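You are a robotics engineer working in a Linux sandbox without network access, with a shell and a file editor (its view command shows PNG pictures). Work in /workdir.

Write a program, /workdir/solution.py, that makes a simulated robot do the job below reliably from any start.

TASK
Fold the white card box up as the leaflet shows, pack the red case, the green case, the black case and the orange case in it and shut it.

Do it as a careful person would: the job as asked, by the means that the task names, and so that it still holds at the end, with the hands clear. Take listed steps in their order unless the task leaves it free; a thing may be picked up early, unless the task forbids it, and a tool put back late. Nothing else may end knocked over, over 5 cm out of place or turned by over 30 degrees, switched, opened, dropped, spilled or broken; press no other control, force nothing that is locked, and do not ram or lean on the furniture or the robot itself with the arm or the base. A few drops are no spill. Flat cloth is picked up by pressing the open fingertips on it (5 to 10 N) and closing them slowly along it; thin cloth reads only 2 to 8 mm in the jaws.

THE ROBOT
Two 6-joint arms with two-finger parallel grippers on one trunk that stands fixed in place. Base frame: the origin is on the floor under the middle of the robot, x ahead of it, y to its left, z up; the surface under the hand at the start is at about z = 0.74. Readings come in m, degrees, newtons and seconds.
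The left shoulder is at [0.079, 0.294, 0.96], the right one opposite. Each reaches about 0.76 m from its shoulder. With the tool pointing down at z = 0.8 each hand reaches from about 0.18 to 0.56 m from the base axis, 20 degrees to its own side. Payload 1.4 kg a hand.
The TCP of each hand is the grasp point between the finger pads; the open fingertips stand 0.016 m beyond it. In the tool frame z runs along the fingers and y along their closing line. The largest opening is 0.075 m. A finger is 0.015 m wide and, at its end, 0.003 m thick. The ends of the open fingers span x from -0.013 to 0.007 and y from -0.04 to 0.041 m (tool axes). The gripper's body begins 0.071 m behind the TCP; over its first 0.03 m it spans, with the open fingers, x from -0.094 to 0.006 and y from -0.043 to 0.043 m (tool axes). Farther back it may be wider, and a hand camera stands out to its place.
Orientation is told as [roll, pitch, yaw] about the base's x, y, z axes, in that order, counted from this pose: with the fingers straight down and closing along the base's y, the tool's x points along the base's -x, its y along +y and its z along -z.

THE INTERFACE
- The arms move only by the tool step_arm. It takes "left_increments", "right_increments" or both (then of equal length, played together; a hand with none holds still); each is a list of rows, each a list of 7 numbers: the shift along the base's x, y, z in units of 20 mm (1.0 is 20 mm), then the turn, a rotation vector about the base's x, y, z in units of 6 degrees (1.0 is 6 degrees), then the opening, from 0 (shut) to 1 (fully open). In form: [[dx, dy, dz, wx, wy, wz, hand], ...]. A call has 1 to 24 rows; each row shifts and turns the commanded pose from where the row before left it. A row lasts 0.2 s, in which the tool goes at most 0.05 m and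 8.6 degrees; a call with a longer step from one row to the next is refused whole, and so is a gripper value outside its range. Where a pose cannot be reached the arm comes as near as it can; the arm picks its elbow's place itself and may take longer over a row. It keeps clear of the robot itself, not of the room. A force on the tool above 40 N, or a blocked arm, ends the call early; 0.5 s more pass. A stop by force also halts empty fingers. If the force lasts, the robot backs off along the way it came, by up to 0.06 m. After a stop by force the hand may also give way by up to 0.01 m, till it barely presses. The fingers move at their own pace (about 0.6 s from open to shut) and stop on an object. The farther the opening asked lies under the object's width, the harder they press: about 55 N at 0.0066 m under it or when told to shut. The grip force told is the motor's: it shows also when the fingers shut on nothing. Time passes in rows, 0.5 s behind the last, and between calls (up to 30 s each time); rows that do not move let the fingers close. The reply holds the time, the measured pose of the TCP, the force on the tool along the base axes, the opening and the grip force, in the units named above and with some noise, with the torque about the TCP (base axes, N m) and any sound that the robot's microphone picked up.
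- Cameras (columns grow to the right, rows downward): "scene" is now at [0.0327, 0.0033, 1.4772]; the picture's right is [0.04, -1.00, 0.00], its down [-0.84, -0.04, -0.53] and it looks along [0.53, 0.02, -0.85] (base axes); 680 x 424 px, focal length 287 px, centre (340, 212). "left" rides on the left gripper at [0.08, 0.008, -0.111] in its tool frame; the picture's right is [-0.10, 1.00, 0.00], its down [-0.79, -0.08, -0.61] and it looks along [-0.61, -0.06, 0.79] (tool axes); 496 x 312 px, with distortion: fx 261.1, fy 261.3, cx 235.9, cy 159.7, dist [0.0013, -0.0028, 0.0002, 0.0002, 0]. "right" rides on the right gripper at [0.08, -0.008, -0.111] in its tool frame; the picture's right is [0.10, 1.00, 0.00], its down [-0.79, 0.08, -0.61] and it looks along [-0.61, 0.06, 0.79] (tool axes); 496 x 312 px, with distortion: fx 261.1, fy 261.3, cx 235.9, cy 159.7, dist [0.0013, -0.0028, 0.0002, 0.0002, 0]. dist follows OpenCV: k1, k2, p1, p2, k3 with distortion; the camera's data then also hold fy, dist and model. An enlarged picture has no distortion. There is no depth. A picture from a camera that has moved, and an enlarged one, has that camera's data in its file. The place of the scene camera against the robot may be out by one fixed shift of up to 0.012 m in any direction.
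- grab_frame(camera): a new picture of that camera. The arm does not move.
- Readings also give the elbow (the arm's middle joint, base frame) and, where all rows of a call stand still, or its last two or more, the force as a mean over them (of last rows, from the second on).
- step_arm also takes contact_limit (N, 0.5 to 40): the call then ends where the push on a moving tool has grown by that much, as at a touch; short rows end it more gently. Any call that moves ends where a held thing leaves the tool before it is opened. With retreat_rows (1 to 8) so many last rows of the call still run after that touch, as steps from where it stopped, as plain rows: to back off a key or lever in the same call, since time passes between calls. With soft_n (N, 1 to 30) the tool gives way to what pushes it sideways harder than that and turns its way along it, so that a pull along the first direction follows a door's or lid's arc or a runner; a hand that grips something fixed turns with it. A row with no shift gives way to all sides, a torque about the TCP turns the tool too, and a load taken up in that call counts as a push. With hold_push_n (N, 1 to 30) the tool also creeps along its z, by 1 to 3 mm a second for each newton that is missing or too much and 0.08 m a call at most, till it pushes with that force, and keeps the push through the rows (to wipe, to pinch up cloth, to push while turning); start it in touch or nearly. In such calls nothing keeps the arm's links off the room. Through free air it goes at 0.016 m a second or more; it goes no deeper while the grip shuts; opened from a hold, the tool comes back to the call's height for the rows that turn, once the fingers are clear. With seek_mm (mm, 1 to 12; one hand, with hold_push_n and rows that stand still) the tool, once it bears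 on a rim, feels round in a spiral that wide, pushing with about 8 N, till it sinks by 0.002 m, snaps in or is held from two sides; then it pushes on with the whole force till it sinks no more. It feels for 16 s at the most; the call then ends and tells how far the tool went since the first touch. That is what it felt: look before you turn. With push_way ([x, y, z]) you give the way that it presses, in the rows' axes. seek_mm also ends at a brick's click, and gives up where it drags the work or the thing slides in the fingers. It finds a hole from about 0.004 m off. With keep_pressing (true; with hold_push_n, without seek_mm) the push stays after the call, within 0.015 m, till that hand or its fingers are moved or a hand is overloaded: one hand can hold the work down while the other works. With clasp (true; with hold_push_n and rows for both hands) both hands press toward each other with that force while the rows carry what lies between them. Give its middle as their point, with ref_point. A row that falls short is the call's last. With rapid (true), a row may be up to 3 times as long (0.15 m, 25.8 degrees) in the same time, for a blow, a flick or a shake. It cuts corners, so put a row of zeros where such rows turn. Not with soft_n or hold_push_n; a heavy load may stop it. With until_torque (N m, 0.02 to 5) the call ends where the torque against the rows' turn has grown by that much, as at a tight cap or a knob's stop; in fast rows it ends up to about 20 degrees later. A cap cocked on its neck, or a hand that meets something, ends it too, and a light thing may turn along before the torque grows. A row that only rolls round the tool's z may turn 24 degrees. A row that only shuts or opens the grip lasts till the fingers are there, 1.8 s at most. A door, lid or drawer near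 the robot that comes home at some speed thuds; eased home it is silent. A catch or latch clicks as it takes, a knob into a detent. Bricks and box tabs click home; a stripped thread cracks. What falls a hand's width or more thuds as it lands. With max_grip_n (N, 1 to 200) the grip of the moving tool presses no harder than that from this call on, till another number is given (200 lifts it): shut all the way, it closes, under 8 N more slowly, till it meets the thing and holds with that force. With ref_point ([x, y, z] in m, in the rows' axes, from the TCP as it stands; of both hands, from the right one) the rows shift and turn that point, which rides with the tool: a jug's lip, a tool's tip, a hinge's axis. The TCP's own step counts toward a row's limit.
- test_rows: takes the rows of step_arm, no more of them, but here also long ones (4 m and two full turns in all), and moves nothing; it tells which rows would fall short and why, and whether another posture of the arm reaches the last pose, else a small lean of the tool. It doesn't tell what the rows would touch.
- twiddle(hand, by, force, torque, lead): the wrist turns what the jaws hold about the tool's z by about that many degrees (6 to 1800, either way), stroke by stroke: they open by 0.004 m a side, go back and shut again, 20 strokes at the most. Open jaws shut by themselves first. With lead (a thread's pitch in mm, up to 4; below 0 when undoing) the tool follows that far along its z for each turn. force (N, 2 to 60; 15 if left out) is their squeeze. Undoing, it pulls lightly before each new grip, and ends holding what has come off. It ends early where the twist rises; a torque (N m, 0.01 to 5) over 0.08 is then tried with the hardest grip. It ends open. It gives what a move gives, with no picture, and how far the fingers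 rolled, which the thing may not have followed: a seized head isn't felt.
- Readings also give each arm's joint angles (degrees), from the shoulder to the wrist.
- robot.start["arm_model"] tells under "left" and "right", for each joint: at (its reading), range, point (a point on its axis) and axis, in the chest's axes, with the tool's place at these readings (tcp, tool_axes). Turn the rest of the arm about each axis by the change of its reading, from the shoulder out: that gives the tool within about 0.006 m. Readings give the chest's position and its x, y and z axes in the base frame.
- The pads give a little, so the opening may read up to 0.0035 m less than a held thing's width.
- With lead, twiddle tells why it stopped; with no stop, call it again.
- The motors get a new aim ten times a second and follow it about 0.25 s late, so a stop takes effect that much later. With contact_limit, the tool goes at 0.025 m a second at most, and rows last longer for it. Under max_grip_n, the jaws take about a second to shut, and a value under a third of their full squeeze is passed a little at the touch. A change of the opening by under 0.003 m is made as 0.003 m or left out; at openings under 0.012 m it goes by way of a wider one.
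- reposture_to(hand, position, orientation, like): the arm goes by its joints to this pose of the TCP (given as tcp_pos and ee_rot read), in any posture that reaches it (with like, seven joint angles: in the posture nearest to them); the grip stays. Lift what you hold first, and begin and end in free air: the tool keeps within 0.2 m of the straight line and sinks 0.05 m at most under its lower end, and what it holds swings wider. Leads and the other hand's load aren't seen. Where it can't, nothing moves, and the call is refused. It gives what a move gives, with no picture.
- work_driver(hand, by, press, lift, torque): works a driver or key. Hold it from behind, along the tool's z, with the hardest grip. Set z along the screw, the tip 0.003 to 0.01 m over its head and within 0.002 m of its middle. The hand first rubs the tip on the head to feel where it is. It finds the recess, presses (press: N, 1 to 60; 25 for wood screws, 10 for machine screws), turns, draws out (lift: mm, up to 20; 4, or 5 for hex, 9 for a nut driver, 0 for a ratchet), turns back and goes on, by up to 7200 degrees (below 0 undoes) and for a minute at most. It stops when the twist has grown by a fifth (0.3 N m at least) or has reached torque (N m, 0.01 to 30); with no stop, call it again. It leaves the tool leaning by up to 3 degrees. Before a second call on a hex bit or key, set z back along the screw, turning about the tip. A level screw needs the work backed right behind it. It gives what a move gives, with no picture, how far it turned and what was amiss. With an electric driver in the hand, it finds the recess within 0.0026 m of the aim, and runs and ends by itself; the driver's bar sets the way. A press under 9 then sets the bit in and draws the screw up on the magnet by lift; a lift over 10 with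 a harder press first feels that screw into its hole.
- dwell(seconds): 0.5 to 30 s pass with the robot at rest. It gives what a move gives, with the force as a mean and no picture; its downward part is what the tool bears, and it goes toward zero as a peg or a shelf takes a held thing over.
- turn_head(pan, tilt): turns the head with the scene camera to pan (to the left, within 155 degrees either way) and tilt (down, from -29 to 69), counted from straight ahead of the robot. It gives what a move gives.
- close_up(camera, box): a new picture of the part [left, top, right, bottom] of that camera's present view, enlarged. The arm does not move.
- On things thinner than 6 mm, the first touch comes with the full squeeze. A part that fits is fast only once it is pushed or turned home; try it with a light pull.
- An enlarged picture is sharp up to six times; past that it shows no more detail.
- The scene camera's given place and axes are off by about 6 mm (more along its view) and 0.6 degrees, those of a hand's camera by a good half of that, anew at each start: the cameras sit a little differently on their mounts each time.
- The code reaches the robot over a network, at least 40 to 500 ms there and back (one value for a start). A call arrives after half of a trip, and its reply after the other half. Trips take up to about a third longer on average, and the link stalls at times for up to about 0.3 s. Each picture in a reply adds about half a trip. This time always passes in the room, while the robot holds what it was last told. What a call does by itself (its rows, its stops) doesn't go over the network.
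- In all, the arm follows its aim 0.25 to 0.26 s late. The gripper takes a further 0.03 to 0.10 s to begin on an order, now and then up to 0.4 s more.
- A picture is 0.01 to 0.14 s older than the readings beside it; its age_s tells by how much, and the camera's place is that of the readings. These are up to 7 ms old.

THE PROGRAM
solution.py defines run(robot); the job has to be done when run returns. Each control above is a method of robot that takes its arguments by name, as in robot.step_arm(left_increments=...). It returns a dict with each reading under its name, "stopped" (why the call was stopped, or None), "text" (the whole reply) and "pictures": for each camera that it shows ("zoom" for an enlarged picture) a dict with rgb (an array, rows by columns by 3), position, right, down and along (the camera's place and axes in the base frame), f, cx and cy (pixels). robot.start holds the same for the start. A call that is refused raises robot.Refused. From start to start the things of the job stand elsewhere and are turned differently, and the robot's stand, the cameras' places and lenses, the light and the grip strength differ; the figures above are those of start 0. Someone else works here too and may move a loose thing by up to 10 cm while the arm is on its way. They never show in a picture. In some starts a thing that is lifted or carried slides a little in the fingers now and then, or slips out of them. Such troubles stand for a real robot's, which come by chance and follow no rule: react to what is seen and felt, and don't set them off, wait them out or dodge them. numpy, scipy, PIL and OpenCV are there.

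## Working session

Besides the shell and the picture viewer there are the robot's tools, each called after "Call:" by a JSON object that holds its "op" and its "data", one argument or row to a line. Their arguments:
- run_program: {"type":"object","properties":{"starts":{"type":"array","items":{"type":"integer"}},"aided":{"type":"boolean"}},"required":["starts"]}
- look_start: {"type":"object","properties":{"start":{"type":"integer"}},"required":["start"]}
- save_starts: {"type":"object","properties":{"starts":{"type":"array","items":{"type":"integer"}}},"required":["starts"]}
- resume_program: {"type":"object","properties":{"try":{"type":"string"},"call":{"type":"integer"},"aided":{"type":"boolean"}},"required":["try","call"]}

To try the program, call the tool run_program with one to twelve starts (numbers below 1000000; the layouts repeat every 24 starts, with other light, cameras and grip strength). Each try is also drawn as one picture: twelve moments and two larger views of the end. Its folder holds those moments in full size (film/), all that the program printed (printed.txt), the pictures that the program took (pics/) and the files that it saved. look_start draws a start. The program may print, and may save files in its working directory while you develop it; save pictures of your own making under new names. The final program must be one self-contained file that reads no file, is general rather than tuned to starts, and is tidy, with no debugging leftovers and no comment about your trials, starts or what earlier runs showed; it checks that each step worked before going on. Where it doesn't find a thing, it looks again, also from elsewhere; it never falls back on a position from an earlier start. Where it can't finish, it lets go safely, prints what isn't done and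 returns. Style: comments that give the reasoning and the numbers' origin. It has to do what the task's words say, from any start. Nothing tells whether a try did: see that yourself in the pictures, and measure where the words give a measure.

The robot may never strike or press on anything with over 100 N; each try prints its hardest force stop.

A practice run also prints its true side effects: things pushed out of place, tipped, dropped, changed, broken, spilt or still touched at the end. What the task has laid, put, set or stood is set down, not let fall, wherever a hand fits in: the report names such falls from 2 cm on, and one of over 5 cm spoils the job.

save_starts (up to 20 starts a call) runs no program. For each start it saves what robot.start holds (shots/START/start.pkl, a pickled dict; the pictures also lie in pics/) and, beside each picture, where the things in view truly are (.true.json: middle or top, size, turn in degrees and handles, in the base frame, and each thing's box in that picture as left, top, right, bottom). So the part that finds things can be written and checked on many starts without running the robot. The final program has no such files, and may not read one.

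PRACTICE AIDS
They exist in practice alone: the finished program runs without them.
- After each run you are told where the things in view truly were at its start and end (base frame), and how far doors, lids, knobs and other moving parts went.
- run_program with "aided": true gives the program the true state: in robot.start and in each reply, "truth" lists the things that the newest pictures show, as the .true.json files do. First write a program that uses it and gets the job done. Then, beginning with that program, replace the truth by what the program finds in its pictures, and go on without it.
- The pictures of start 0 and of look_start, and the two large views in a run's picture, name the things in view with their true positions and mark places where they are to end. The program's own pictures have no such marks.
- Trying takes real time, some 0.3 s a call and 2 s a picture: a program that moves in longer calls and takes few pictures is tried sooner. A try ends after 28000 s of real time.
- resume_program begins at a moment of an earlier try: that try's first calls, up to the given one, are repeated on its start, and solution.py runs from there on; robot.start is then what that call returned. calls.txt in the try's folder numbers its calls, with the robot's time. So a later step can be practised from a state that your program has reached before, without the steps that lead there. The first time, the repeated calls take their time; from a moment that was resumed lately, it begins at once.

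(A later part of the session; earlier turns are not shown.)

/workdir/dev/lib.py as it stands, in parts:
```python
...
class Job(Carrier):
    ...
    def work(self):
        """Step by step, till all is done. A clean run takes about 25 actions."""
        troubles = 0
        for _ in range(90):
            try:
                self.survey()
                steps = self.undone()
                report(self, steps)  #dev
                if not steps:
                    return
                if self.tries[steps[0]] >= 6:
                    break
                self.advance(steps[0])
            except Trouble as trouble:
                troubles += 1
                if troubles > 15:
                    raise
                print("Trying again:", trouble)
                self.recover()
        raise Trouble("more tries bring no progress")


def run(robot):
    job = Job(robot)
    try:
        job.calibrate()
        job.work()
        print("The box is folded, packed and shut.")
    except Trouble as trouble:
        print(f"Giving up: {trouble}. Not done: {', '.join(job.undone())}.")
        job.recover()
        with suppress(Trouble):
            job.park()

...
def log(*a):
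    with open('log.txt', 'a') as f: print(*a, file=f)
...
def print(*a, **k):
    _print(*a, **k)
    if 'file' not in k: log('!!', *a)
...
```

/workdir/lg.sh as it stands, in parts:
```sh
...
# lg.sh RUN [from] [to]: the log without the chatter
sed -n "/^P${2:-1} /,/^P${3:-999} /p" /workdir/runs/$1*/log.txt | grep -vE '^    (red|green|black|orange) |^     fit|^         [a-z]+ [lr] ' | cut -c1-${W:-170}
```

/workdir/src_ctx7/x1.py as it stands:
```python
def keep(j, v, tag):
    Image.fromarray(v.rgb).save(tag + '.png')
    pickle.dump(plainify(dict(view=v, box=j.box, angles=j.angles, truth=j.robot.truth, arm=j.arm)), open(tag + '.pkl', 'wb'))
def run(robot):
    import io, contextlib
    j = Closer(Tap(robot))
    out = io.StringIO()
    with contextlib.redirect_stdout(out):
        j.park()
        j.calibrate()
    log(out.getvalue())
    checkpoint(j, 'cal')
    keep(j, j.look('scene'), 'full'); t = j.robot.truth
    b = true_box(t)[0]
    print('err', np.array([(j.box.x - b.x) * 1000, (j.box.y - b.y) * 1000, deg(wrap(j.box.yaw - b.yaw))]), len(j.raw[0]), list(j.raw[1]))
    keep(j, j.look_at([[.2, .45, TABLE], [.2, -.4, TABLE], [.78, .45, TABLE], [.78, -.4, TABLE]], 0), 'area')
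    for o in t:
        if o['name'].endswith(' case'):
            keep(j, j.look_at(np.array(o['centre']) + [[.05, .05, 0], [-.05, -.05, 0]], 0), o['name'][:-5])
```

Call:
{"op": "run_program", "data": {
  "starts": [0,1,2,3,4,5,9,10],
  "aided": true
}}

```text
start 0: the program crashed; ended at 5 s after 5 calls; force stops 0; side effects: none; picture: runs/092_start0/film.png
truly, at the start (base frame, m): white card box middle [0.471, 0.06, 0.741], turned 78.0 degrees; red case middle [0.391, 0.29, 0.749], turned 112.0 degrees; white card box inside top [0.469, 0.061, 0.743], turned 78.0 degrees; green case middle [0.471, 0.317, 0.749], turned -115.0 degrees; black case middle [0.466, -0.195, 0.749], turned -148.0 degrees; orange case middle [0.369, -0.135, 0.749], turned -36.0 degrees; white card box right lid wing middle [0.33, 0.189, 0.741], turned to 0.0 degrees (shut 90.0, open 0.0); pressure plate middle [0.325, -0.45, 0.744], turned -90.0 degrees; thumb nut middle [0.34, -0.565, 0.747], turned -90.0 degrees; white card box right back ear middle [0.411, 0.183, 0.741], turned to 0.0 degrees (shut 90.0, open 0.0); mould clamp middle [0.46, -0.45, 0.776], turned -90.0 degrees; white card box lid middle [0.313, 0.093, 0.741], turned to -0.0 degrees (shut 90.0, open 0.0); pink mould half middle [0.43, -0.595, 0.748], turned -90.0 degrees; stout brass core middle [0.34, -0.34, 0.751], turned -90.0 degrees; thumb nut middle [0.34, -0.63, 0.747], turned -90.0 degrees; white card box back wall middle [0.389, 0.077, 0.741], turned to -0.0 degrees (shut 90.0, open 0.0)
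truly, at the end (base frame, m): white card box middle [0.471, 0.06, 0.741], turned 78.0 degrees; red case middle [0.391, 0.29, 0.749], turned 112.0 degrees; white card box inside top [0.469, 0.061, 0.743], turned 78.0 degrees; green case middle [0.471, 0.317, 0.749], turned -115.0 degrees; black case middle [0.466, -0.195, 0.749], turned -148.0 degrees; orange case middle [0.369, -0.135, 0.749], turned -36.0 degrees; pressure plate middle [0.325, -0.45, 0.744], turned -90.0 degrees; stout brass core middle [0.34, -0.34, 0.751], turned -90.0 degrees; slim brass core middle [0.34, -0.28, 0.751], turned -90.0 degrees; thumb nut middle [0.34, -0.565, 0.747], turned -90.0 degrees; yellow mould half middle [0.43, -0.31, 0.748], turned -90.0 degrees; mould clamp middle [0.46, -0.45, 0.776], turned -90.0 degrees; white card box right lid wing middle [0.33, 0.189, 0.741], turned to 0.0 degrees (shut 90.0, open 0.0); thumb nut middle [0.34, -0.63, 0.747], turned -90.0 degrees; pink mould half middle [0.43, -0.595, 0.748], turned -90.0 degrees; brass sprue bush middle [0.52, -0.31, 0.762], turned -90.0 degrees
truly, parts that move: white card box right lid wing turns from 90 (shut) to 0 (open) degrees: 0 at the start, 0 to 0 on the way, 0 at the end; white card box right back ear turns from 90 (shut) to 0 (open) degrees: 0 at the start, 0 to 0 on the way, 0 at the end; white card box lid turns from 90 (shut) to 0 (open) degrees: -0 at the start, -0 to -0 on the way, -0 at the end; white card box back wall turns from 90 (shut) to 0 (open) degrees: -0 at the start, -0 to -0 on the way, -0 at the end
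Traceback (most recent call last):
  File "solution.py", line 2095, in run
    job.calibrate()
    ~~~~~~~~~~~~~^^
  File "solution.py", line 1909, in calibrate
    self.see_box()
    ~~~~~~~~~~~~^^
  File "solution.py", line 1940, in see_box
    keep(self, sight.view, box, angles, showing, beyond)  #dev
    ~~~~^^^^^^^^^^^^^^^^^^^^^^^^^^^^^^^^^^^^^^^^^^^^^^^^
  File "solution.py", line 2169, in keep
    pickle.dump(plainify(dict(view=v, box=box, angles=angles, truth=j.robot.truth, prior=(j.box, j.guesses(), sorted(j.loose)))), open(f's{j.s:02d}.pkl', 'wb'))
    ~~~~~~~~~~~^^^^^^^^^^^^^^^^^^^^^^^^^^^^^^^^^^^^^^^^^^^^^^^^^^^^^^^^^^^^^^^^^^^^^^^^^^^^^^^^^^^^^^^^^^^^^^^^^^^^^^^^^^^^^^^^^^^^^^^^^^^^^^^^^^^^^^^^^^^^^^^^^
AttributeError: Can't get local object 'Robot.__getattr__.<locals>.call'

start 1: the program crashed; ended at 8 s after 5 calls; force stops 0; side effects: none; picture: runs/092_start1/film.png
truly, at the start (base frame, m): white card box middle [0.43, 0.041, 0.741], turned -80.0 degrees; red case middle [0.338, 0.214, 0.749], turned 14.0 degrees; white card box inside top [0.432, 0.041, 0.743], turned -80.0 degrees; green case middle [0.409, 0.305, 0.749], turned -96.0 degrees; black case middle [0.335, -0.193, 0.749], turned -61.0 degrees; orange case middle [0.5, -0.164, 0.749], turned 130.0 degrees; white card box left front ear middle [0.327, 0.132, 0.741], turned to -0.0 degrees (shut 90.0, open 0.0); white card box left side middle [0.411, 0.147, 0.741], turned to 0.0 degrees (shut 90.0, open 0.0); white card box left back ear middle [0.492, 0.162, 0.741], turned to 0.0 degrees (shut 90.0, open 0.0); white card box front wall middle [0.348, 0.026, 0.741], turned to -0.0 degrees (shut 90.0, open 0.0); white card box wall top middle [0.324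, 0.021, 0.741], turned to -0.0 degrees (shut 90.0, open 0.0); white card box inner wall middle [0.3, 0.017, 0.741], turned to 0.0 degrees (shut 90.0, open 0.0); white card box right front ear middle [0.366, -0.081, 0.741], turned to -0.0 degrees (shut 90.0, open 0.0); white card box back wall middle [0.512, 0.056, 0.741], turned to -0.0 degrees (shut 90.0, open 0.0); white card box left lid wing middle [0.574, 0.167, 0.741], turned to 0.0 degrees (shut 90.0, open 0.0); white card box right side middle [0.45, -0.066, 0.741], turned to 0.0 degrees (shut 90.0, open 0.0)
truly, at the end (base frame, m): white card box middle [0.43, 0.041, 0.741], turned -80.0 degrees; red case middle [0.338, 0.214, 0.749], turned 14.0 degrees; white card box inside top [0.432, 0.041, 0.743], turned -80.0 degrees; green case middle [0.409, 0.305, 0.749], turned -96.0 degrees; black case middle [0.335, -0.193, 0.749], turned -61.0 degrees; orange case middle [0.5, -0.164, 0.749], turned 130.0 degrees; pressure plate middle [0.375, -0.45, 0.744], turned -90.0 degrees; stout brass core middle [0.39, -0.34, 0.751], turned -90.0 degrees; slim brass core middle [0.39, -0.28, 0.751], turned -90.0 degrees; thumb nut middle [0.39, -0.565, 0.747], turned -90.0 degrees; yellow mould half middle [0.48, -0.31, 0.748], turned -90.0 degrees; mould clamp middle [0.51, -0.45, 0.776], turned -90.0 degrees; thumb nut middle [0.39, -0.63, 0.747], turned -90.0 degrees; white card box left front ear middle [0.327, 0.132, 0.741], turned to -0.0 degrees (shut 90.0, open 0.0); white card box left side middle [0.411, 0.147, 0.741], turned to 0.0 degrees (shut 90.0, open 0.0); pink mould half middle [0.48, -0.595, 0.748], turned -90.0 degrees
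truly, parts that move: white card box left front ear turns from 90 (shut) to 0 (open) degrees: -0 at the start, -0 to -0 on the way, -0 at the end; white card box left side turns from 90 (shut) to 0 (open) degrees: 0 at the start, 0 to 0 on the way, 0 at the end; white card box left back ear turns from 90 (shut) to 0 (open) degrees: 0 at the start, 0 to 0 on the way, 0 at the end; white card box front wall turns from 90 (shut) to 0 (open) degrees: -0 at the start, -0 to -0 on the way, -0 at the end; white card box wall top turns from 90 (shut) to 0 (open) degrees: -0 at the start, -0 to -0 on the way, -0 at the end; white card box inner wall turns from 90 (shut) to 0 (open) degrees: 0 at the start, 0 to 0 on the way, 0 at the end; white card box right front ear turns from 90 (shut) to 0 (open) degrees: -0 at the start, -0 to -0 on the way, -0 at the end; white card box back wall turns from 90 (shut) to 0 (open) degrees: -0 at the start, -0 to -0 on the way, -0 at the end
Traceback (most recent call last):
  File "solution.py", line 2095, in run
    job.calibrate()
    ~~~~~~~~~~~~~^^
  File "solution.py", line 1909, in calibrate
    self.see_box()
    ~~~~~~~~~~~~^^
  File "solution.py", line 1940, in see_box
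    keep(self, sight.view, box, angles, showing, beyond)  #dev
    ~~~~^^^^^^^^^^^^^^^^^^^^^^^^^^^^^^^^^^^^^^^^^^^^^^^^
  File "solution.py", line 2169, in keep
    pickle.dump(plainify(dict(view=v, box=box, angles=angles, truth=j.robot.truth, prior=(j.box, j.guesses(), sorted(j.loose)))), open(f's{j.s:02d}.pkl', 'wb'))
    ~~~~~~~~~~~^^^^^^^^^^^^^^^^^^^^^^^^^^^^^^^^^^^^^^^^^^^^^^^^^^^^^^^^^^^^^^^^^^^^^^^^^^^^^^^^^^^^^^^^^^^^^^^^^^^^^^^^^^^^^^^^^^^^^^^^^^^^^^^^^^^^^^^^^^^^^^^^^
AttributeError: Can't get local object 'Robot.__getattr__.<locals>.call'

start 2: the program crashed; ended at 4 s after 5 calls; force stops 0; side effects: none; picture: runs/092_start2/film.png
truly, at the start (base frame, m): white card box middle [0.483, -0.074, 0.741], turned 39.0 degrees; red case middle [0.587, 0.096, 0.749], turned -85.0 degrees; white card box inside top [0.482, -0.073, 0.743], turned 39.0 degrees; green case middle [0.735, 0.075, 0.749], turned 168.0 degrees; black case middle [0.44, -0.269, 0.749], turned 146.0 degrees; orange case middle [0.333, -0.302, 0.749], turned -1.0 degrees; white card box left front ear middle [0.453, -0.208, 0.741], turned to -0.0 degrees (shut 90.0, open 0.0); slim brass core middle [0.39, -0.38, 0.751], turned -90.0 degrees; white card box left side middle [0.399, -0.142, 0.741], turned to 0.0 degrees (shut 90.0, open 0.0); stout brass core middle [0.39, -0.44, 0.751], turned -90.0 degrees; yellow mould half middle [0.48, -0.41, 0.748], turned -90.0 degrees; white card box left back ear middle [0.347, -0.077, 0.741], turned to 0.0 degrees (shut 90.0, open 0.0); white card box front wall middle [0.535, -0.139, 0.741], turned to -0.0 degrees (shut 90.0, open 0.0); white card box wall top middle [0.551, -0.158, 0.741], turned to -0.0 degrees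 (shut 90.0, open 0.0); white card box inner wall middle [0.566, -0.177, 0.741], turned to 0.0 degrees (shut 90.0, open 0.0); bush block middle [0.57, -0.41, 0.75], turned -90.0 degrees
truly, at the end (base frame, m): white card box middle [0.483, -0.074, 0.741], turned 39.0 degrees; red case middle [0.587, 0.096, 0.749], turned -85.0 degrees; white card box inside top [0.482, -0.073, 0.743], turned 39.0 degrees; green case middle [0.735, 0.075, 0.749], turned 168.0 degrees; black case middle [0.44, -0.269, 0.749], turned 146.0 degrees; orange case middle [0.333, -0.302, 0.749], turned -1.0 degrees; slim brass core middle [0.39, -0.38, 0.751], turned -90.0 degrees; stout brass core middle [0.39, -0.44, 0.751], turned -90.0 degrees; pressure plate middle [0.375, -0.55, 0.744], turned -90.0 degrees; yellow mould half middle [0.48, -0.41, 0.748], turned -90.0 degrees; white card box left front ear middle [0.453, -0.208, 0.741], turned to -0.0 degrees (shut 90.0, open 0.0); mould clamp middle [0.51, -0.55, 0.776], turned -90.0 degrees; brass sprue bush middle [0.57, -0.41, 0.762], turned -90.0 degrees; white card box left side middle [0.399, -0.142, 0.741], turned to 0.0 degrees (shut 90.0, open 0.0); thumb nut middle [0.39, -0.665, 0.747], turned -90.0 degrees; bush block middle [0.57, -0.41, 0.75], turned -90.0 degrees
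truly, parts that move: white card box left front ear turns from 90 (shut) to 0 (open) degrees: -0 at the start, -0 to -0 on the way, -0 at the end; white card box left side turns from 90 (shut) to 0 (open) degrees: 0 at the start, 0 to 0 on the way, 0 at the end; white card box left back ear turns from 90 (shut) to 0 (open) degrees: 0 at the start, 0 to 0 on the way, 0 at the end; white card box front wall turns from 90 (shut) to 0 (open) degrees: -0 at the start, -0 to -0 on the way, -0 at the end; white card box wall top turns from 90 (shut) to 0 (open) degrees: -0 at the start, -0 to -0 on the way, -0 at the end; white card box inner wall turns from 90 (shut) to 0 (open) degrees: 0 at the start, 0 to 0 on the way, 0 at the end; white card box lid flap turns from 90 (shut) to 0 (open) degrees: 0 at the start, 0 to 0 on the way, 0 at the end
Traceback (most recent call last):
  File "solution.py", line 2095, in run
    job.calibrate()
    ~~~~~~~~~~~~~^^
  File "solution.py", line 1909, in calibrate
    self.see_box()
    ~~~~~~~~~~~~^^
  File "solution.py", line 1940, in see_box
    keep(self, sight.view, box, angles, showing, beyond)  #dev
    ~~~~^^^^^^^^^^^^^^^^^^^^^^^^^^^^^^^^^^^^^^^^^^^^^^^^
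  File "solution.py", line 2169, in keep
    pickle.dump(plainify(dict(view=v, box=box, angles=angles, truth=j.robot.truth, prior=(j.box, j.guesses(), sorted(j.loose)))), open(f's{j.s:02d}.pkl', 'wb'))
    ~~~~~~~~~~~^^^^^^^^^^^^^^^^^^^^^^^^^^^^^^^^^^^^^^^^^^^^^^^^^^^^^^^^^^^^^^^^^^^^^^^^^^^^^^^^^^^^^^^^^^^^^^^^^^^^^^^^^^^^^^^^^^^^^^^^^^^^^^^^^^^^^^^^^^^^^^^^^
AttributeError: Can't get local object 'Robot.__getattr__.<locals>.call'

start 3: the program crashed; ended at 7 s after 5 calls; force stops 0; side effects: none; picture: runs/092_start3/film.png
truly, at the start (base frame, m): white card box middle [0.461, -0.013, 0.741], turned -110.0 degrees; red case middle [0.374, 0.185, 0.749], turned 82.0 degrees; white card box inside top [0.463, -0.014, 0.743], turned -110.0 degrees; green case middle [0.584, 0.141, 0.749], turned 146.0 degrees; black case middle [0.373, -0.266, 0.749], turned -115.0 degrees; orange case middle [0.32, -0.186, 0.749], turned 106.0 degrees; white card box inner wall middle [0.336, 0.032, 0.741], turned to 0.0 degrees (shut 90.0, open 0.0); white card box wall top middle [0.359, 0.024, 0.741], turned to -0.0 degrees (shut 90.0, open 0.0); white card box front wall middle [0.383, 0.015, 0.741], turned to -0.0 degrees (shut 90.0, open 0.0); white card box left front ear middle [0.417, 0.117, 0.741], turned to -0.0 degrees (shut 90.0, open 0.0); white card box right front ear middle [0.344, -0.086, 0.741], turned to -0.0 degrees (shut 90.0, open 0.0); white card box left side middle [0.498, 0.089, 0.741], turned to 0.0 degrees (shut 90.0, open 0.0); white card box right side middle [0.424, -0.115, 0.741], turned to 0.0 degrees (shut 90.0, open 0.0); white card box right back ear middle [0.502, -0.143, 0.741], turned to 0.0 degrees (shut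 90.0, open 0.0); white card box back wall middle [0.539, -0.041, 0.741], turned to -0.0 degrees (shut 90.0, open 0.0); white card box left back ear middle [0.575, 0.06, 0.741], turned to 0.0 degrees (shut 90.0, open 0.0)
truly, at the end (base frame, m): white card box middle [0.461, -0.013, 0.741], turned -110.0 degrees; red case middle [0.374, 0.185, 0.749], turned 82.0 degrees; white card box inside top [0.463, -0.014, 0.743], turned -110.0 degrees; green case middle [0.584, 0.141, 0.749], turned 146.0 degrees; black case middle [0.373, -0.266, 0.749], turned -115.0 degrees; orange case middle [0.32, -0.186, 0.749], turned 106.0 degrees; slim brass core middle [0.34, -0.38, 0.751], turned -90.0 degrees; stout brass core middle [0.34, -0.44, 0.751], turned -90.0 degrees; yellow mould half middle [0.43, -0.41, 0.748], turned -90.0 degrees; pressure plate middle [0.325, -0.55, 0.744], turned -90.0 degrees; brass sprue bush middle [0.52, -0.41, 0.762], turned -90.0 degrees; mould clamp middle [0.46, -0.55, 0.776], turned -90.0 degrees; bush block middle [0.52, -0.41, 0.75], turned -90.0 degrees; thumb nut middle [0.34, -0.665, 0.747], turned -90.0 degrees; white card box left front ear middle [0.417, 0.117, 0.741], turned to -0.0 degrees (shut 90.0, open 0.0); white card box right front ear middle [0.344, -0.086, 0.741], turned to -0.0 degrees (shut 90.0, open 0.0)
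truly, parts that move: white card box inner wall turns from 90 (shut) to 0 (open) degrees: 0 at the start, 0 to 0 on the way, 0 at the end; white card box wall top turns from 90 (shut) to 0 (open) degrees: -0 at the start, -0 to -0 on the way, -0 at the end; white card box front wall turns from 90 (shut) to 0 (open) degrees: -0 at the start, -0 to -0 on the way, -0 at the end; white card box left front ear turns from 90 (shut) to 0 (open) degrees: -0 at the start, -0 to -0 on the way, -0 at the end; white card box right front ear turns from 90 (shut) to 0 (open) degrees: -0 at the start, -0 to -0 on the way, -0 at the end; white card box left side turns from 90 (shut) to 0 (open) degrees: 0 at the start, 0 to 0 on the way, 0 at the end; white card box right side turns from 90 (shut) to 0 (open) degrees: 0 at the start, 0 to 0 on the way, 0 at the end; white card box right back ear turns from 90 (shut) to 0 (open) degrees: 0 at the start, 0 to 0 on the way, 0 at the end
Traceback (most recent call last):
  File "solution.py", line 2095, in run
    job.calibrate()
    ~~~~~~~~~~~~~^^
  File "solution.py", line 1909, in calibrate
    self.see_box()
    ~~~~~~~~~~~~^^
  File "solution.py", line 1940, in see_box
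    keep(self, sight.view, box, angles, showing, beyond)  #dev
    ~~~~^^^^^^^^^^^^^^^^^^^^^^^^^^^^^^^^^^^^^^^^^^^^^^^^
  File "solution.py", line 2169, in keep
    pickle.dump(plainify(dict(view=v, box=box, angles=angles, truth=j.robot.truth, prior=(j.box, j.guesses(), sorted(j.loose)))), open(f's{j.s:02d}.pkl', 'wb'))
    ~~~~~~~~~~~^^^^^^^^^^^^^^^^^^^^^^^^^^^^^^^^^^^^^^^^^^^^^^^^^^^^^^^^^^^^^^^^^^^^^^^^^^^^^^^^^^^^^^^^^^^^^^^^^^^^^^^^^^^^^^^^^^^^^^^^^^^^^^^^^^^^^^^^^^^^^^^^^
AttributeError: Can't get local object 'Robot.__getattr__.<locals>.call'

start 4: the program crashed; ended at 7 s after 5 calls; force stops 0; side effects: none; picture: runs/092_start4/film.png
truly, at the start (base frame, m): white card box middle [0.44, -0.077, 0.741], turned -63.0 degrees; red case middle [0.349, 0.073, 0.749], turned -159.0 degrees; white card box inside top [0.442, -0.077, 0.743], turned -63.0 degrees; green case middle [0.417, 0.125, 0.749], turned 104.0 degrees; black case middle [0.444, -0.27, 0.749], turned 17.0 degrees; orange case middle [0.523, -0.335, 0.749], turned -118.0 degrees; white card box left side middle [0.391, 0.019, 0.741], turned to 0.0 degrees (shut 90.0, open 0.0); white card box left front ear middle [0.315, -0.02, 0.741], turned to -0.0 degrees (shut 90.0, open 0.0); white card box right front ear middle [0.414, -0.212, 0.741], turned to -0.0 degrees (shut 90.0, open 0.0); white card box left back ear middle [0.465, 0.056, 0.741], turned to 0.0 degrees (shut 90.0, open 0.0); white card box inner wall middle [0.322, -0.138, 0.741], turned to 0.0 degrees (shut 90.0, open 0.0); white card box wall top middle [0.344, -0.126, 0.741], turned to -0.0 degrees (shut 90.0, open 0.0); white card box front wall middle [0.366, -0.115, 0.741], turned to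 -0.0 degrees (shut 90.0, open 0.0); white card box right side middle [0.49, -0.174, 0.741], turned to 0.0 degrees (shut 90.0, open 0.0); slim brass core middle [0.39, -0.38, 0.751], turned -90.0 degrees; white card box left lid wing middle [0.542, 0.084, 0.741], turned to 0.0 degrees (shut 90.0, open 0.0)
truly, at the end (base frame, m): white card box middle [0.44, -0.077, 0.741], turned -63.0 degrees; red case middle [0.349, 0.073, 0.749], turned -159.0 degrees; white card box inside top [0.442, -0.077, 0.743], turned -63.0 degrees; green case middle [0.417, 0.125, 0.749], turned 104.0 degrees; black case middle [0.444, -0.27, 0.749], turned 17.0 degrees; orange case middle [0.523, -0.335, 0.749], turned -118.0 degrees; slim brass core middle [0.39, -0.38, 0.751], turned -90.0 degrees; stout brass core middle [0.39, -0.44, 0.751], turned -90.0 degrees; pressure plate middle [0.375, -0.55, 0.744], turned -90.0 degrees; yellow mould half middle [0.48, -0.41, 0.748], turned -90.0 degrees; white card box right front ear middle [0.414, -0.212, 0.741], turned to -0.0 degrees (shut 90.0, open 0.0); white card box inner wall middle [0.322, -0.138, 0.741], turned to 0.0 degrees (shut 90.0, open 0.0); mould clamp middle [0.51, -0.55, 0.776], turned -90.0 degrees; white card box wall top middle [0.344, -0.126, 0.741], turned to -0.0 degrees (shut 90.0, open 0.0); brass sprue bush middle [0.57, -0.41, 0.762], turned -90.0 degrees; thumb nut middle [0.39, -0.665, 0.747], turned -90.0 degrees
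truly, parts that move: white card box left side turns from 90 (shut) to 0 (open) degrees: 0 at the start, 0 to 0 on the way, 0 at the end; white card box left front ear turns from 90 (shut) to 0 (open) degrees: -0 at the start, -0 to -0 on the way, -0 at the end; white card box right front ear turns from 90 (shut) to 0 (open) degrees: -0 at the start, -0 to -0 on the way, -0 at the end; white card box left back ear turns from 90 (shut) to 0 (open) degrees: 0 at the start, 0 to 0 on the way, 0 at the end; white card box inner wall turns from 90 (shut) to 0 (open) degrees: 0 at the start, 0 to 0 on the way, 0 at the end; white card box wall top turns from 90 (shut) to 0 (open) degrees: -0 at the start, -0 to -0 on the way, -0 at the end; white card box front wall turns from 90 (shut) to 0 (open) degrees: -0 at the start, -0 to -0 on the way, -0 at the end; white card box right side turns from 90 (shut) to 0 (open) degrees: 0 at the start, 0 to 0 on the way, 0 at the end
Traceback (most recent call last):
  File "solution.py", line 2095, in run
    job.calibrate()
    ~~~~~~~~~~~~~^^
  File "solution.py", line 1909, in calibrate
    self.see_box()
    ~~~~~~~~~~~~^^
  File "solution.py", line 1940, in see_box
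    keep(self, sight.view, box, angles, showing, beyond)  #dev
    ~~~~^^^^^^^^^^^^^^^^^^^^^^^^^^^^^^^^^^^^^^^^^^^^^^^^
  File "solution.py", line 2169, in keep
    pickle.dump(plainify(dict(view=v, box=box, angles=angles, truth=j.robot.truth, prior=(j.box, j.guesses(), sorted(j.loose)))), open(f's{j.s:02d}.pkl', 'wb'))
    ~~~~~~~~~~~^^^^^^^^^^^^^^^^^^^^^^^^^^^^^^^^^^^^^^^^^^^^^^^^^^^^^^^^^^^^^^^^^^^^^^^^^^^^^^^^^^^^^^^^^^^^^^^^^^^^^^^^^^^^^^^^^^^^^^^^^^^^^^^^^^^^^^^^^^^^^^^^^
AttributeError: Can't get local object 'Robot.__getattr__.<locals>.call'

start 5: the program crashed; ended at 5 s after 5 calls; force stops 0; side effects: none; picture: runs/092_start5/film.png
truly, at the start (base frame, m): white card box middle [0.405, 0.007, 0.741], turned -101.0 degrees; red case middle [0.381, 0.198, 0.749], turned -165.0 degrees; white card box inside top [0.407, 0.006, 0.743], turned -101.0 degrees; green case middle [0.512, 0.246, 0.749], turned -146.0 degrees; black case middle [0.454, -0.258, 0.749], turned -124.0 degrees; orange case middle [0.418, -0.162, 0.749], turned 21.0 degrees; white card box left front ear middle [0.341, 0.128, 0.741], turned to -0.0 degrees (shut 90.0, open 0.0); white card box right side middle [0.385, -0.1, 0.741], turned to 0.0 degrees (shut 90.0, open 0.0); white card box left side middle [0.425, 0.113, 0.741], turned to 0.0 degrees (shut 90.0, open 0.0); white card box right front ear middle [0.302, -0.084, 0.741], turned to -0.0 degrees (shut 90.0, open 0.0); white card box right back ear middle [0.467, -0.115, 0.741], turned to 0.0 degrees (shut 90.0, open 0.0); slim brass core middle [0.34, -0.33, 0.751], turned -90.0 degrees; white card box front wall middle [0.323, 0.022, 0.741], turned to -0.0 degrees (shut 90.0, open 0.0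); white card box wall top middle [0.299, 0.026, 0.741], turned to -0.0 degrees (shut 90.0, open 0.0); white card box inner wall middle [0.275, 0.031, 0.741], turned to 0.0 degrees (shut 90.0, open 0.0); white card box left back ear middle [0.506, 0.098, 0.741], turned to 0.0 degrees (shut 90.0, open 0.0)
truly, at the end (base frame, m): white card box middle [0.405, 0.007, 0.741], turned -101.0 degrees; red case middle [0.381, 0.198, 0.749], turned -165.0 degrees; white card box inside top [0.407, 0.006, 0.743], turned -101.0 degrees; green case middle [0.512, 0.246, 0.749], turned -146.0 degrees; black case middle [0.454, -0.258, 0.749], turned -124.0 degrees; orange case middle [0.418, -0.162, 0.749], turned 21.0 degrees; stout brass core middle [0.34, -0.39, 0.751], turned -90.0 degrees; slim brass core middle [0.34, -0.33, 0.751], turned -90.0 degrees; pressure plate middle [0.325, -0.5, 0.744], turned -90.0 degrees; yellow mould half middle [0.43, -0.36, 0.748], turned -90.0 degrees; mould clamp middle [0.46, -0.5, 0.776], turned -90.0 degrees; thumb nut middle [0.34, -0.615, 0.747], turned -90.0 degrees; brass sprue bush middle [0.52, -0.36, 0.762], turned -90.0 degrees; bush block middle [0.52, -0.36, 0.75], turned -90.0 degrees; thumb nut middle [0.34, -0.68, 0.747], turned -90.0 degrees; white card box left front ear middle [0.341, 0.128, 0.741], turned to -0.0 degrees (shut 90.0, open 0.0)
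truly, parts that move: white card box left front ear turns from 90 (shut) to 0 (open) degrees: -0 at the start, -0 to -0 on the way, -0 at the end; white card box right side turns from 90 (shut) to 0 (open) degrees: 0 at the start, 0 to 0 on the way, 0 at the end; white card box left side turns from 90 (shut) to 0 (open) degrees: 0 at the start, 0 to 0 on the way, 0 at the end; white card box right front ear turns from 90 (shut) to 0 (open) degrees: -0 at the start, -0 to -0 on the way, -0 at the end; white card box right back ear turns from 90 (shut) to 0 (open) degrees: 0 at the start, 0 to 0 on the way, 0 at the end; white card box front wall turns from 90 (shut) to 0 (open) degrees: -0 at the start, -0 to -0 on the way, -0 at the end; white card box wall top turns from 90 (shut) to 0 (open) degrees: -0 at the start, -0 to -0 on the way, -0 at the end; white card box inner wall turns from 90 (shut) to 0 (open) degrees: 0 at the start, 0 to 0 on the way, 0 at the end
Traceback (most recent call last):
  File "solution.py", line 2095, in run
    job.calibrate()
    ~~~~~~~~~~~~~^^
  File "solution.py", line 1909, in calibrate
    self.see_box()
    ~~~~~~~~~~~~^^
  File "solution.py", line 1940, in see_box
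    keep(self, sight.view, box, angles, showing, beyond)  #dev
    ~~~~^^^^^^^^^^^^^^^^^^^^^^^^^^^^^^^^^^^^^^^^^^^^^^^^
  File "solution.py", line 2169, in keep
    pickle.dump(plainify(dict(view=v, box=box, angles=angles, truth=j.robot.truth, prior=(j.box, j.guesses(), sorted(j.loose)))), open(f's{j.s:02d}.pkl', 'wb'))
    ~~~~~~~~~~~^^^^^^^^^^^^^^^^^^^^^^^^^^^^^^^^^^^^^^^^^^^^^^^^^^^^^^^^^^^^^^^^^^^^^^^^^^^^^^^^^^^^^^^^^^^^^^^^^^^^^^^^^^^^^^^^^^^^^^^^^^^^^^^^^^^^^^^^^^^^^^^^^
AttributeError: Can't get local object 'Robot.__getattr__.<locals>.call'

start 9: the program crashed; ended at 6 s after 5 calls; force stops 0; side effects: none; picture: runs/092_start9/film.png
truly, at the start (base frame, m): white card box middle [0.511, 0.047, 0.741], turned -67.0 degrees; red case middle [0.41, 0.266, 0.749], turned 153.0 degrees; white card box inside top [0.512, 0.048, 0.743], turned -67.0 degrees; green case middle [0.547, 0.305, 0.749], turned 119.0 degrees; black case middle [0.414, -0.133, 0.749], turned -78.0 degrees; orange case middle [0.642, -0.159, 0.749], turned -65.0 degrees; white card box inner wall middle [0.389, -0.005, 0.741], turned to 0.0 degrees (shut 90.0, open 0.0); white card box wall top middle [0.411, 0.004, 0.741], turned to -0.0 degrees (shut 90.0, open 0.0); white card box right front ear middle [0.475, -0.086, 0.741], turned to -0.0 degrees (shut 90.0, open 0.0); white card box front wall middle [0.434, 0.014, 0.741], turned to -0.0 degrees (shut 90.0, open 0.0); slim brass core middle [0.44, -0.28, 0.751], turned -90.0 degrees; white card box left front ear middle [0.39, 0.112, 0.741], turned to -0.0 degrees (shut 90.0, open 0.0); stout brass core middle [0.44, -0.34, 0.751], turned -90.0 degrees; white card box right side middle [0.553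, -0.052, 0.741], turned to 0.0 degrees (shut 90.0, open 0.0); yellow mould half middle [0.53, -0.31, 0.748], turned -90.0 degrees; white card box left side middle [0.468, 0.146, 0.741], turned to 0.0 degrees (shut 90.0, open 0.0)
truly, at the end (base frame, m): white card box middle [0.511, 0.047, 0.741], turned -67.0 degrees; red case middle [0.41, 0.266, 0.749], turned 153.0 degrees; white card box inside top [0.512, 0.048, 0.743], turned -67.0 degrees; green case middle [0.547, 0.305, 0.749], turned 119.0 degrees; black case middle [0.414, -0.133, 0.749], turned -78.0 degrees; orange case middle [0.642, -0.159, 0.749], turned -65.0 degrees; pressure plate middle [0.425, -0.45, 0.744], turned -90.0 degrees; stout brass core middle [0.44, -0.34, 0.751], turned -90.0 degrees; slim brass core middle [0.44, -0.28, 0.751], turned -90.0 degrees; thumb nut middle [0.44, -0.565, 0.747], turned -90.0 degrees; yellow mould half middle [0.53, -0.31, 0.748], turned -90.0 degrees; thumb nut middle [0.44, -0.63, 0.747], turned -90.0 degrees; mould clamp middle [0.56, -0.45, 0.776], turned -90.0 degrees; white card box left front ear middle [0.39, 0.112, 0.741], turned to -0.0 degrees (shut 90.0, open 0.0); white card box left side middle [0.468, 0.146, 0.741], turned to 0.0 degrees (shut 90.0, open 0.0); brass sprue bush middle [0.62, -0.31, 0.762], turned -90.0 degrees
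truly, parts that move: white card box inner wall turns from 90 (shut) to 0 (open) degrees: 0 at the start, 0 to 0 on the way, 0 at the end; white card box wall top turns from 90 (shut) to 0 (open) degrees: -0 at the start, -0 to -0 on the way, -0 at the end; white card box right front ear turns from 90 (shut) to 0 (open) degrees: -0 at the start, -0 to -0 on the way, -0 at the end; white card box front wall turns from 90 (shut) to 0 (open) degrees: -0 at the start, -0 to -0 on the way, -0 at the end; white card box left front ear turns from 90 (shut) to 0 (open) degrees: -0 at the start, -0 to -0 on the way, -0 at the end; white card box right side turns from 90 (shut) to 0 (open) degrees: 0 at the start, 0 to 0 on the way, 0 at the end; white card box left side turns from 90 (shut) to 0 (open) degrees: 0 at the start, 0 to 0 on the way, 0 at the end
Traceback (most recent call last):
  File "solution.py", line 2095, in run
    job.calibrate()
    ~~~~~~~~~~~~~^^
  File "solution.py", line 1909, in calibrate
    self.see_box()
    ~~~~~~~~~~~~^^
  File "solution.py", line 1940, in see_box
    keep(self, sight.view, box, angles, showing, beyond)  #dev
    ~~~~^^^^^^^^^^^^^^^^^^^^^^^^^^^^^^^^^^^^^^^^^^^^^^^^
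  File "solution.py", line 2169, in keep
    pickle.dump(plainify(dict(view=v, box=box, angles=angles, truth=j.robot.truth, prior=(j.box, j.guesses(), sorted(j.loose)))), open(f's{j.s:02d}.pkl', 'wb'))
    ~~~~~~~~~~~^^^^^^^^^^^^^^^^^^^^^^^^^^^^^^^^^^^^^^^^^^^^^^^^^^^^^^^^^^^^^^^^^^^^^^^^^^^^^^^^^^^^^^^^^^^^^^^^^^^^^^^^^^^^^^^^^^^^^^^^^^^^^^^^^^^^^^^^^^^^^^^^^
AttributeError: Can't get local object 'Robot.__getattr__.<locals>.call'

start 10: the program crashed; ended at 6 s after 5 calls; force stops 0; side effects: none; picture: runs/092_start10/film.png
truly, at the start (base frame, m): white card box middle [0.478, 0.107, 0.741], turned -90.0 degrees; red case middle [0.612, 0.307, 0.749], turned -174.0 degrees; white card box inside top [0.48, 0.107, 0.743], turned -90.0 degrees; green case middle [0.484, 0.32, 0.749], turned 71.0 degrees; black case middle [0.453, -0.168, 0.749], turned -104.0 degrees; orange case middle [0.638, -0.156, 0.749], turned -28.0 degrees; white card box right front ear middle [0.393, -0.001, 0.741], turned to -0.0 degrees (shut 90.0, open 0.0); white card box inner wall middle [0.346, 0.107, 0.741], turned to 0.0 degrees (shut 90.0, open 0.0); white card box wall top middle [0.37, 0.107, 0.741], turned to -0.0 degrees (shut 90.0, open 0.0); white card box front wall middle [0.395, 0.107, 0.741], turned to -0.0 degrees (shut 90.0, open 0.0); white card box right side middle [0.479, -0.001, 0.741], turned to 0.0 degrees (shut 90.0, open 0.0); white card box left front ear middle [0.393, 0.215, 0.741], turned to -0.0 degrees (shut 90.0, open 0.0); slim brass core middle [0.44, -0.28, 0.751], turned -90.0 degrees; white card box right back ear middle [0.561, -0.001, 0.741], turned to 0.0 degrees (shut 90.0, open 0.0); white card box back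 wall middle [0.562, 0.107, 0.741], turned to -0.0 degrees (shut 90.0, open 0.0); white card box left side middle [0.478, 0.215, 0.741], turned to 0.0 degrees (shut 90.0, open 0.0)
truly, at the end (base frame, m): white card box middle [0.478, 0.107, 0.741], turned -90.0 degrees; red case middle [0.612, 0.307, 0.749], turned -174.0 degrees; white card box inside top [0.48, 0.107, 0.743], turned -90.0 degrees; green case middle [0.484, 0.32, 0.749], turned 71.0 degrees; black case middle [0.453, -0.168, 0.749], turned -104.0 degrees; orange case middle [0.638, -0.156, 0.749], turned -28.0 degrees; pressure plate middle [0.425, -0.45, 0.744], turned -90.0 degrees; stout brass core middle [0.44, -0.34, 0.751], turned -90.0 degrees; slim brass core middle [0.44, -0.28, 0.751], turned -90.0 degrees; white card box left front ear middle [0.393, 0.215, 0.741], turned to -0.0 degrees (shut 90.0, open 0.0); thumb nut middle [0.44, -0.565, 0.747], turned -90.0 degrees; yellow mould half middle [0.53, -0.31, 0.748], turned -90.0 degrees; white card box left side middle [0.478, 0.215, 0.741], turned to 0.0 degrees (shut 90.0, open 0.0); thumb nut middle [0.44, -0.63, 0.747], turned -90.0 degrees; mould clamp middle [0.56, -0.45, 0.776], turned -90.0 degrees; white card box inner wall middle [0.346, 0.107, 0.741], turned to 0.0 degrees (shut 90.0, open 0.0)
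truly, parts that move: white card box right front ear turns from 90 (shut) to 0 (open) degrees: -0 at the start, -0 to -0 on the way, -0 at the end; white card box inner wall turns from 90 (shut) to 0 (open) degrees: 0 at the start, 0 to 0 on the way, 0 at the end; white card box wall top turns from 90 (shut) to 0 (open) degrees: -0 at the start, -0 to -0 on the way, -0 at the end; white card box front wall turns from 90 (shut) to 0 (open) degrees: -0 at the start, -0 to -0 on the way, -0 at the end; white card box right side turns from 90 (shut) to 0 (open) degrees: 0 at the start, 0 to 0 on the way, 0 at the end; white card box left front ear turns from 90 (shut) to 0 (open) degrees: -0 at the start, -0 to -0 on the way, -0 at the end; white card box right back ear turns from 90 (shut) to 0 (open) degrees: 0 at the start, 0 to 0 on the way, 0 at the end; white card box back wall turns from 90 (shut) to 0 (open) degrees: -0 at the start, -0 to -0 on the way, -0 at the end
Traceback (most recent call last):
  File "solution.py", line 2095, in run
    job.calibrate()
    ~~~~~~~~~~~~~^^
  File "solution.py", line 1909, in calibrate
    self.see_box()
    ~~~~~~~~~~~~^^
  File "solution.py", line 1940, in see_box
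    keep(self, sight.view, box, angles, showing, beyond)  #dev
    ~~~~^^^^^^^^^^^^^^^^^^^^^^^^^^^^^^^^^^^^^^^^^^^^^^^^
  File "solution.py", line 2169, in keep
    pickle.dump(plainify(dict(view=v, box=box, angles=angles, truth=j.robot.truth, prior=(j.box, j.guesses(), sorted(j.loose)))), open(f's{j.s:02d}.pkl', 'wb'))
    ~~~~~~~~~~~^^^^^^^^^^^^^^^^^^^^^^^^^^^^^^^^^^^^^^^^^^^^^^^^^^^^^^^^^^^^^^^^^^^^^^^^^^^^^^^^^^^^^^^^^^^^^^^^^^^^^^^^^^^^^^^^^^^^^^^^^^^^^^^^^^^^^^^^^^^^^^^^^
AttributeError: Can't get local object 'Robot.__getattr__.<locals>.call'
```

```bash
cd /workdir && cat > sm.sh <<'EOF'
#!/bin/bash
# sm.sh RUN: one line of steps for each start of a batch
for d in /workdir/runs/$1_*; do echo -n "$(basename $d): "; python3 - $d <<'PY'
import sys,re
o=[];last=''
for l in open(sys.argv[1]+'/log.txt'):
    m=re.match(r"P(\d+) call (\d+) t (\d+).*\[(.*)\]",l)
    if m:
        n=m[4].strip("'"); n=''.join(w[0] for w in n.split()) if ' ' in n else n
        o.append(f"{m[1]}:{n or 'DONE t'+m[3]}")
    elif l.startswith('  carry'): o[-1]+='(C)'
    elif l.startswith('  aside'): o[-1]+='(A)'
    elif l.startswith('!!') and 'is folded' not in l: o.append('['+l[3:].strip().replace('Trying again: ','')[:130]+']')
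    elif '<<' in l: o.append('<'+l.split('heard')[-1].strip(': \n')[:20]+'>')
    elif l.startswith('LOST'): o.append('L')
    elif 'peek' in l: last=l.split(None,2)[-1].strip()
print(' '.join(o),'|',last if 'DONE' in ''.join(o) else '')
PY
done
EOF
chmod +x sm.sh; ./sm.sh 092
```

```text
092_start0: 092_start1: 092_start10: 092_start2: 092_start3: 092_start4: 092_start5: 092_start9: Traceback (most recent call last):
  File "<stdin>", line 3, in <module>
FileNotFoundError: [Errno 2] No such file or directory: '/workdir/runs/092_start0/log.txt'
Traceback (most recent call last):
  File "<stdin>", line 3, in <module>
FileNotFoundError: [Errno 2] No such file or directory: '/workdir/runs/092_start1/log.txt'
Traceback (most recent call last):
  File "<stdin>", line 3, in <module>
FileNotFoundError: [Errno 2] No such file or directory: '/workdir/runs/092_start10/log.txt'
Traceback (most recent call last):
  File "<stdin>", line 3, in <module>
FileNotFoundError: [Errno 2] No such file or directory: '/workdir/runs/092_start2/log.txt'
Traceback (most recent call last):
  File "<stdin>", line 3, in <module>
FileNotFoundError: [Errno 2] No such file or directory: '/workdir/runs/092_start3/log.txt'
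Traceback (most recent call last):
  File "<stdin>", line 3, in <module>
FileNotFoundError: [Errno 2] No such file or directory: '/workdir/runs/092_start4/log.txt'
Traceback (most recent call last):
  File "<stdin>", line 3, in <module>
FileNotFoundError: [Errno 2] No such file or directory: '/workdir/runs/092_start5/log.txt'
Traceback (most recent call last):
  File "<stdin>", line 3, in <module>
FileNotFoundError: [Errno 2] No such file or directory: '/workdir/runs/092_start9/log.txt'
```

```bash
cd /workdir && ls && cat src/x0.py && echo ---- && cat src/x1.py && echo ---- && cat mk.sh final.sh && wc -l src/*.py
```

```text
__pycache__
dev
final.sh
hold
lg.sh
ll.sh
mk.sh
mont.py
old
pics
runs
shots
sm.sh
solution.py
src
src_ctx7
start0
PEEK = ('front wall', 'back wall')
----
def run(robot):
    global PEEK, STOP
    PEEK = True
    STOP = lambda j, steps: not steps or j.tries[steps[0]] > 1 or steps[0] == 'lid' and j.tries['lid']
    j = restore(robot, '090', 17)
    try: j.work()
    except Stop: pass
----
#!/bin/bash
cd /workdir/src; cat [a-w]_*.py z_dev.py $1.py > ../solution.py; python3 -m py_compile ../solution.py
#!/bin/bash
# the finished program: no dev lines
cd /workdir/src; cat [a-w]_*.py | grep -v '#dev' > ../solution.py; cd ..; python3 -m py_compile solution.py; python3 -m pyflakes solution.py 2>/dev/null; grep -nE '\b(log|keep|report|trace|peek)\(' solution.py
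   127 src/a_kin.py
   223 src/b_move.py
   178 src/c_see.py
    71 src/d_model.py
   213 src/e_sight.py
   114 src/f_eyes.py
   239 src/g_plan.py
   162 src/h_fold.py
    59 src/i_ears.py
   123 src/k_wall.py
   156 src/l_lid.py
   185 src/m_carry.py
   252 src/n_job.py
     1 src/x0.py
     7 src/x1.py
    12 src/x2.py
    87 src/z_dev.py
  2209 total
```

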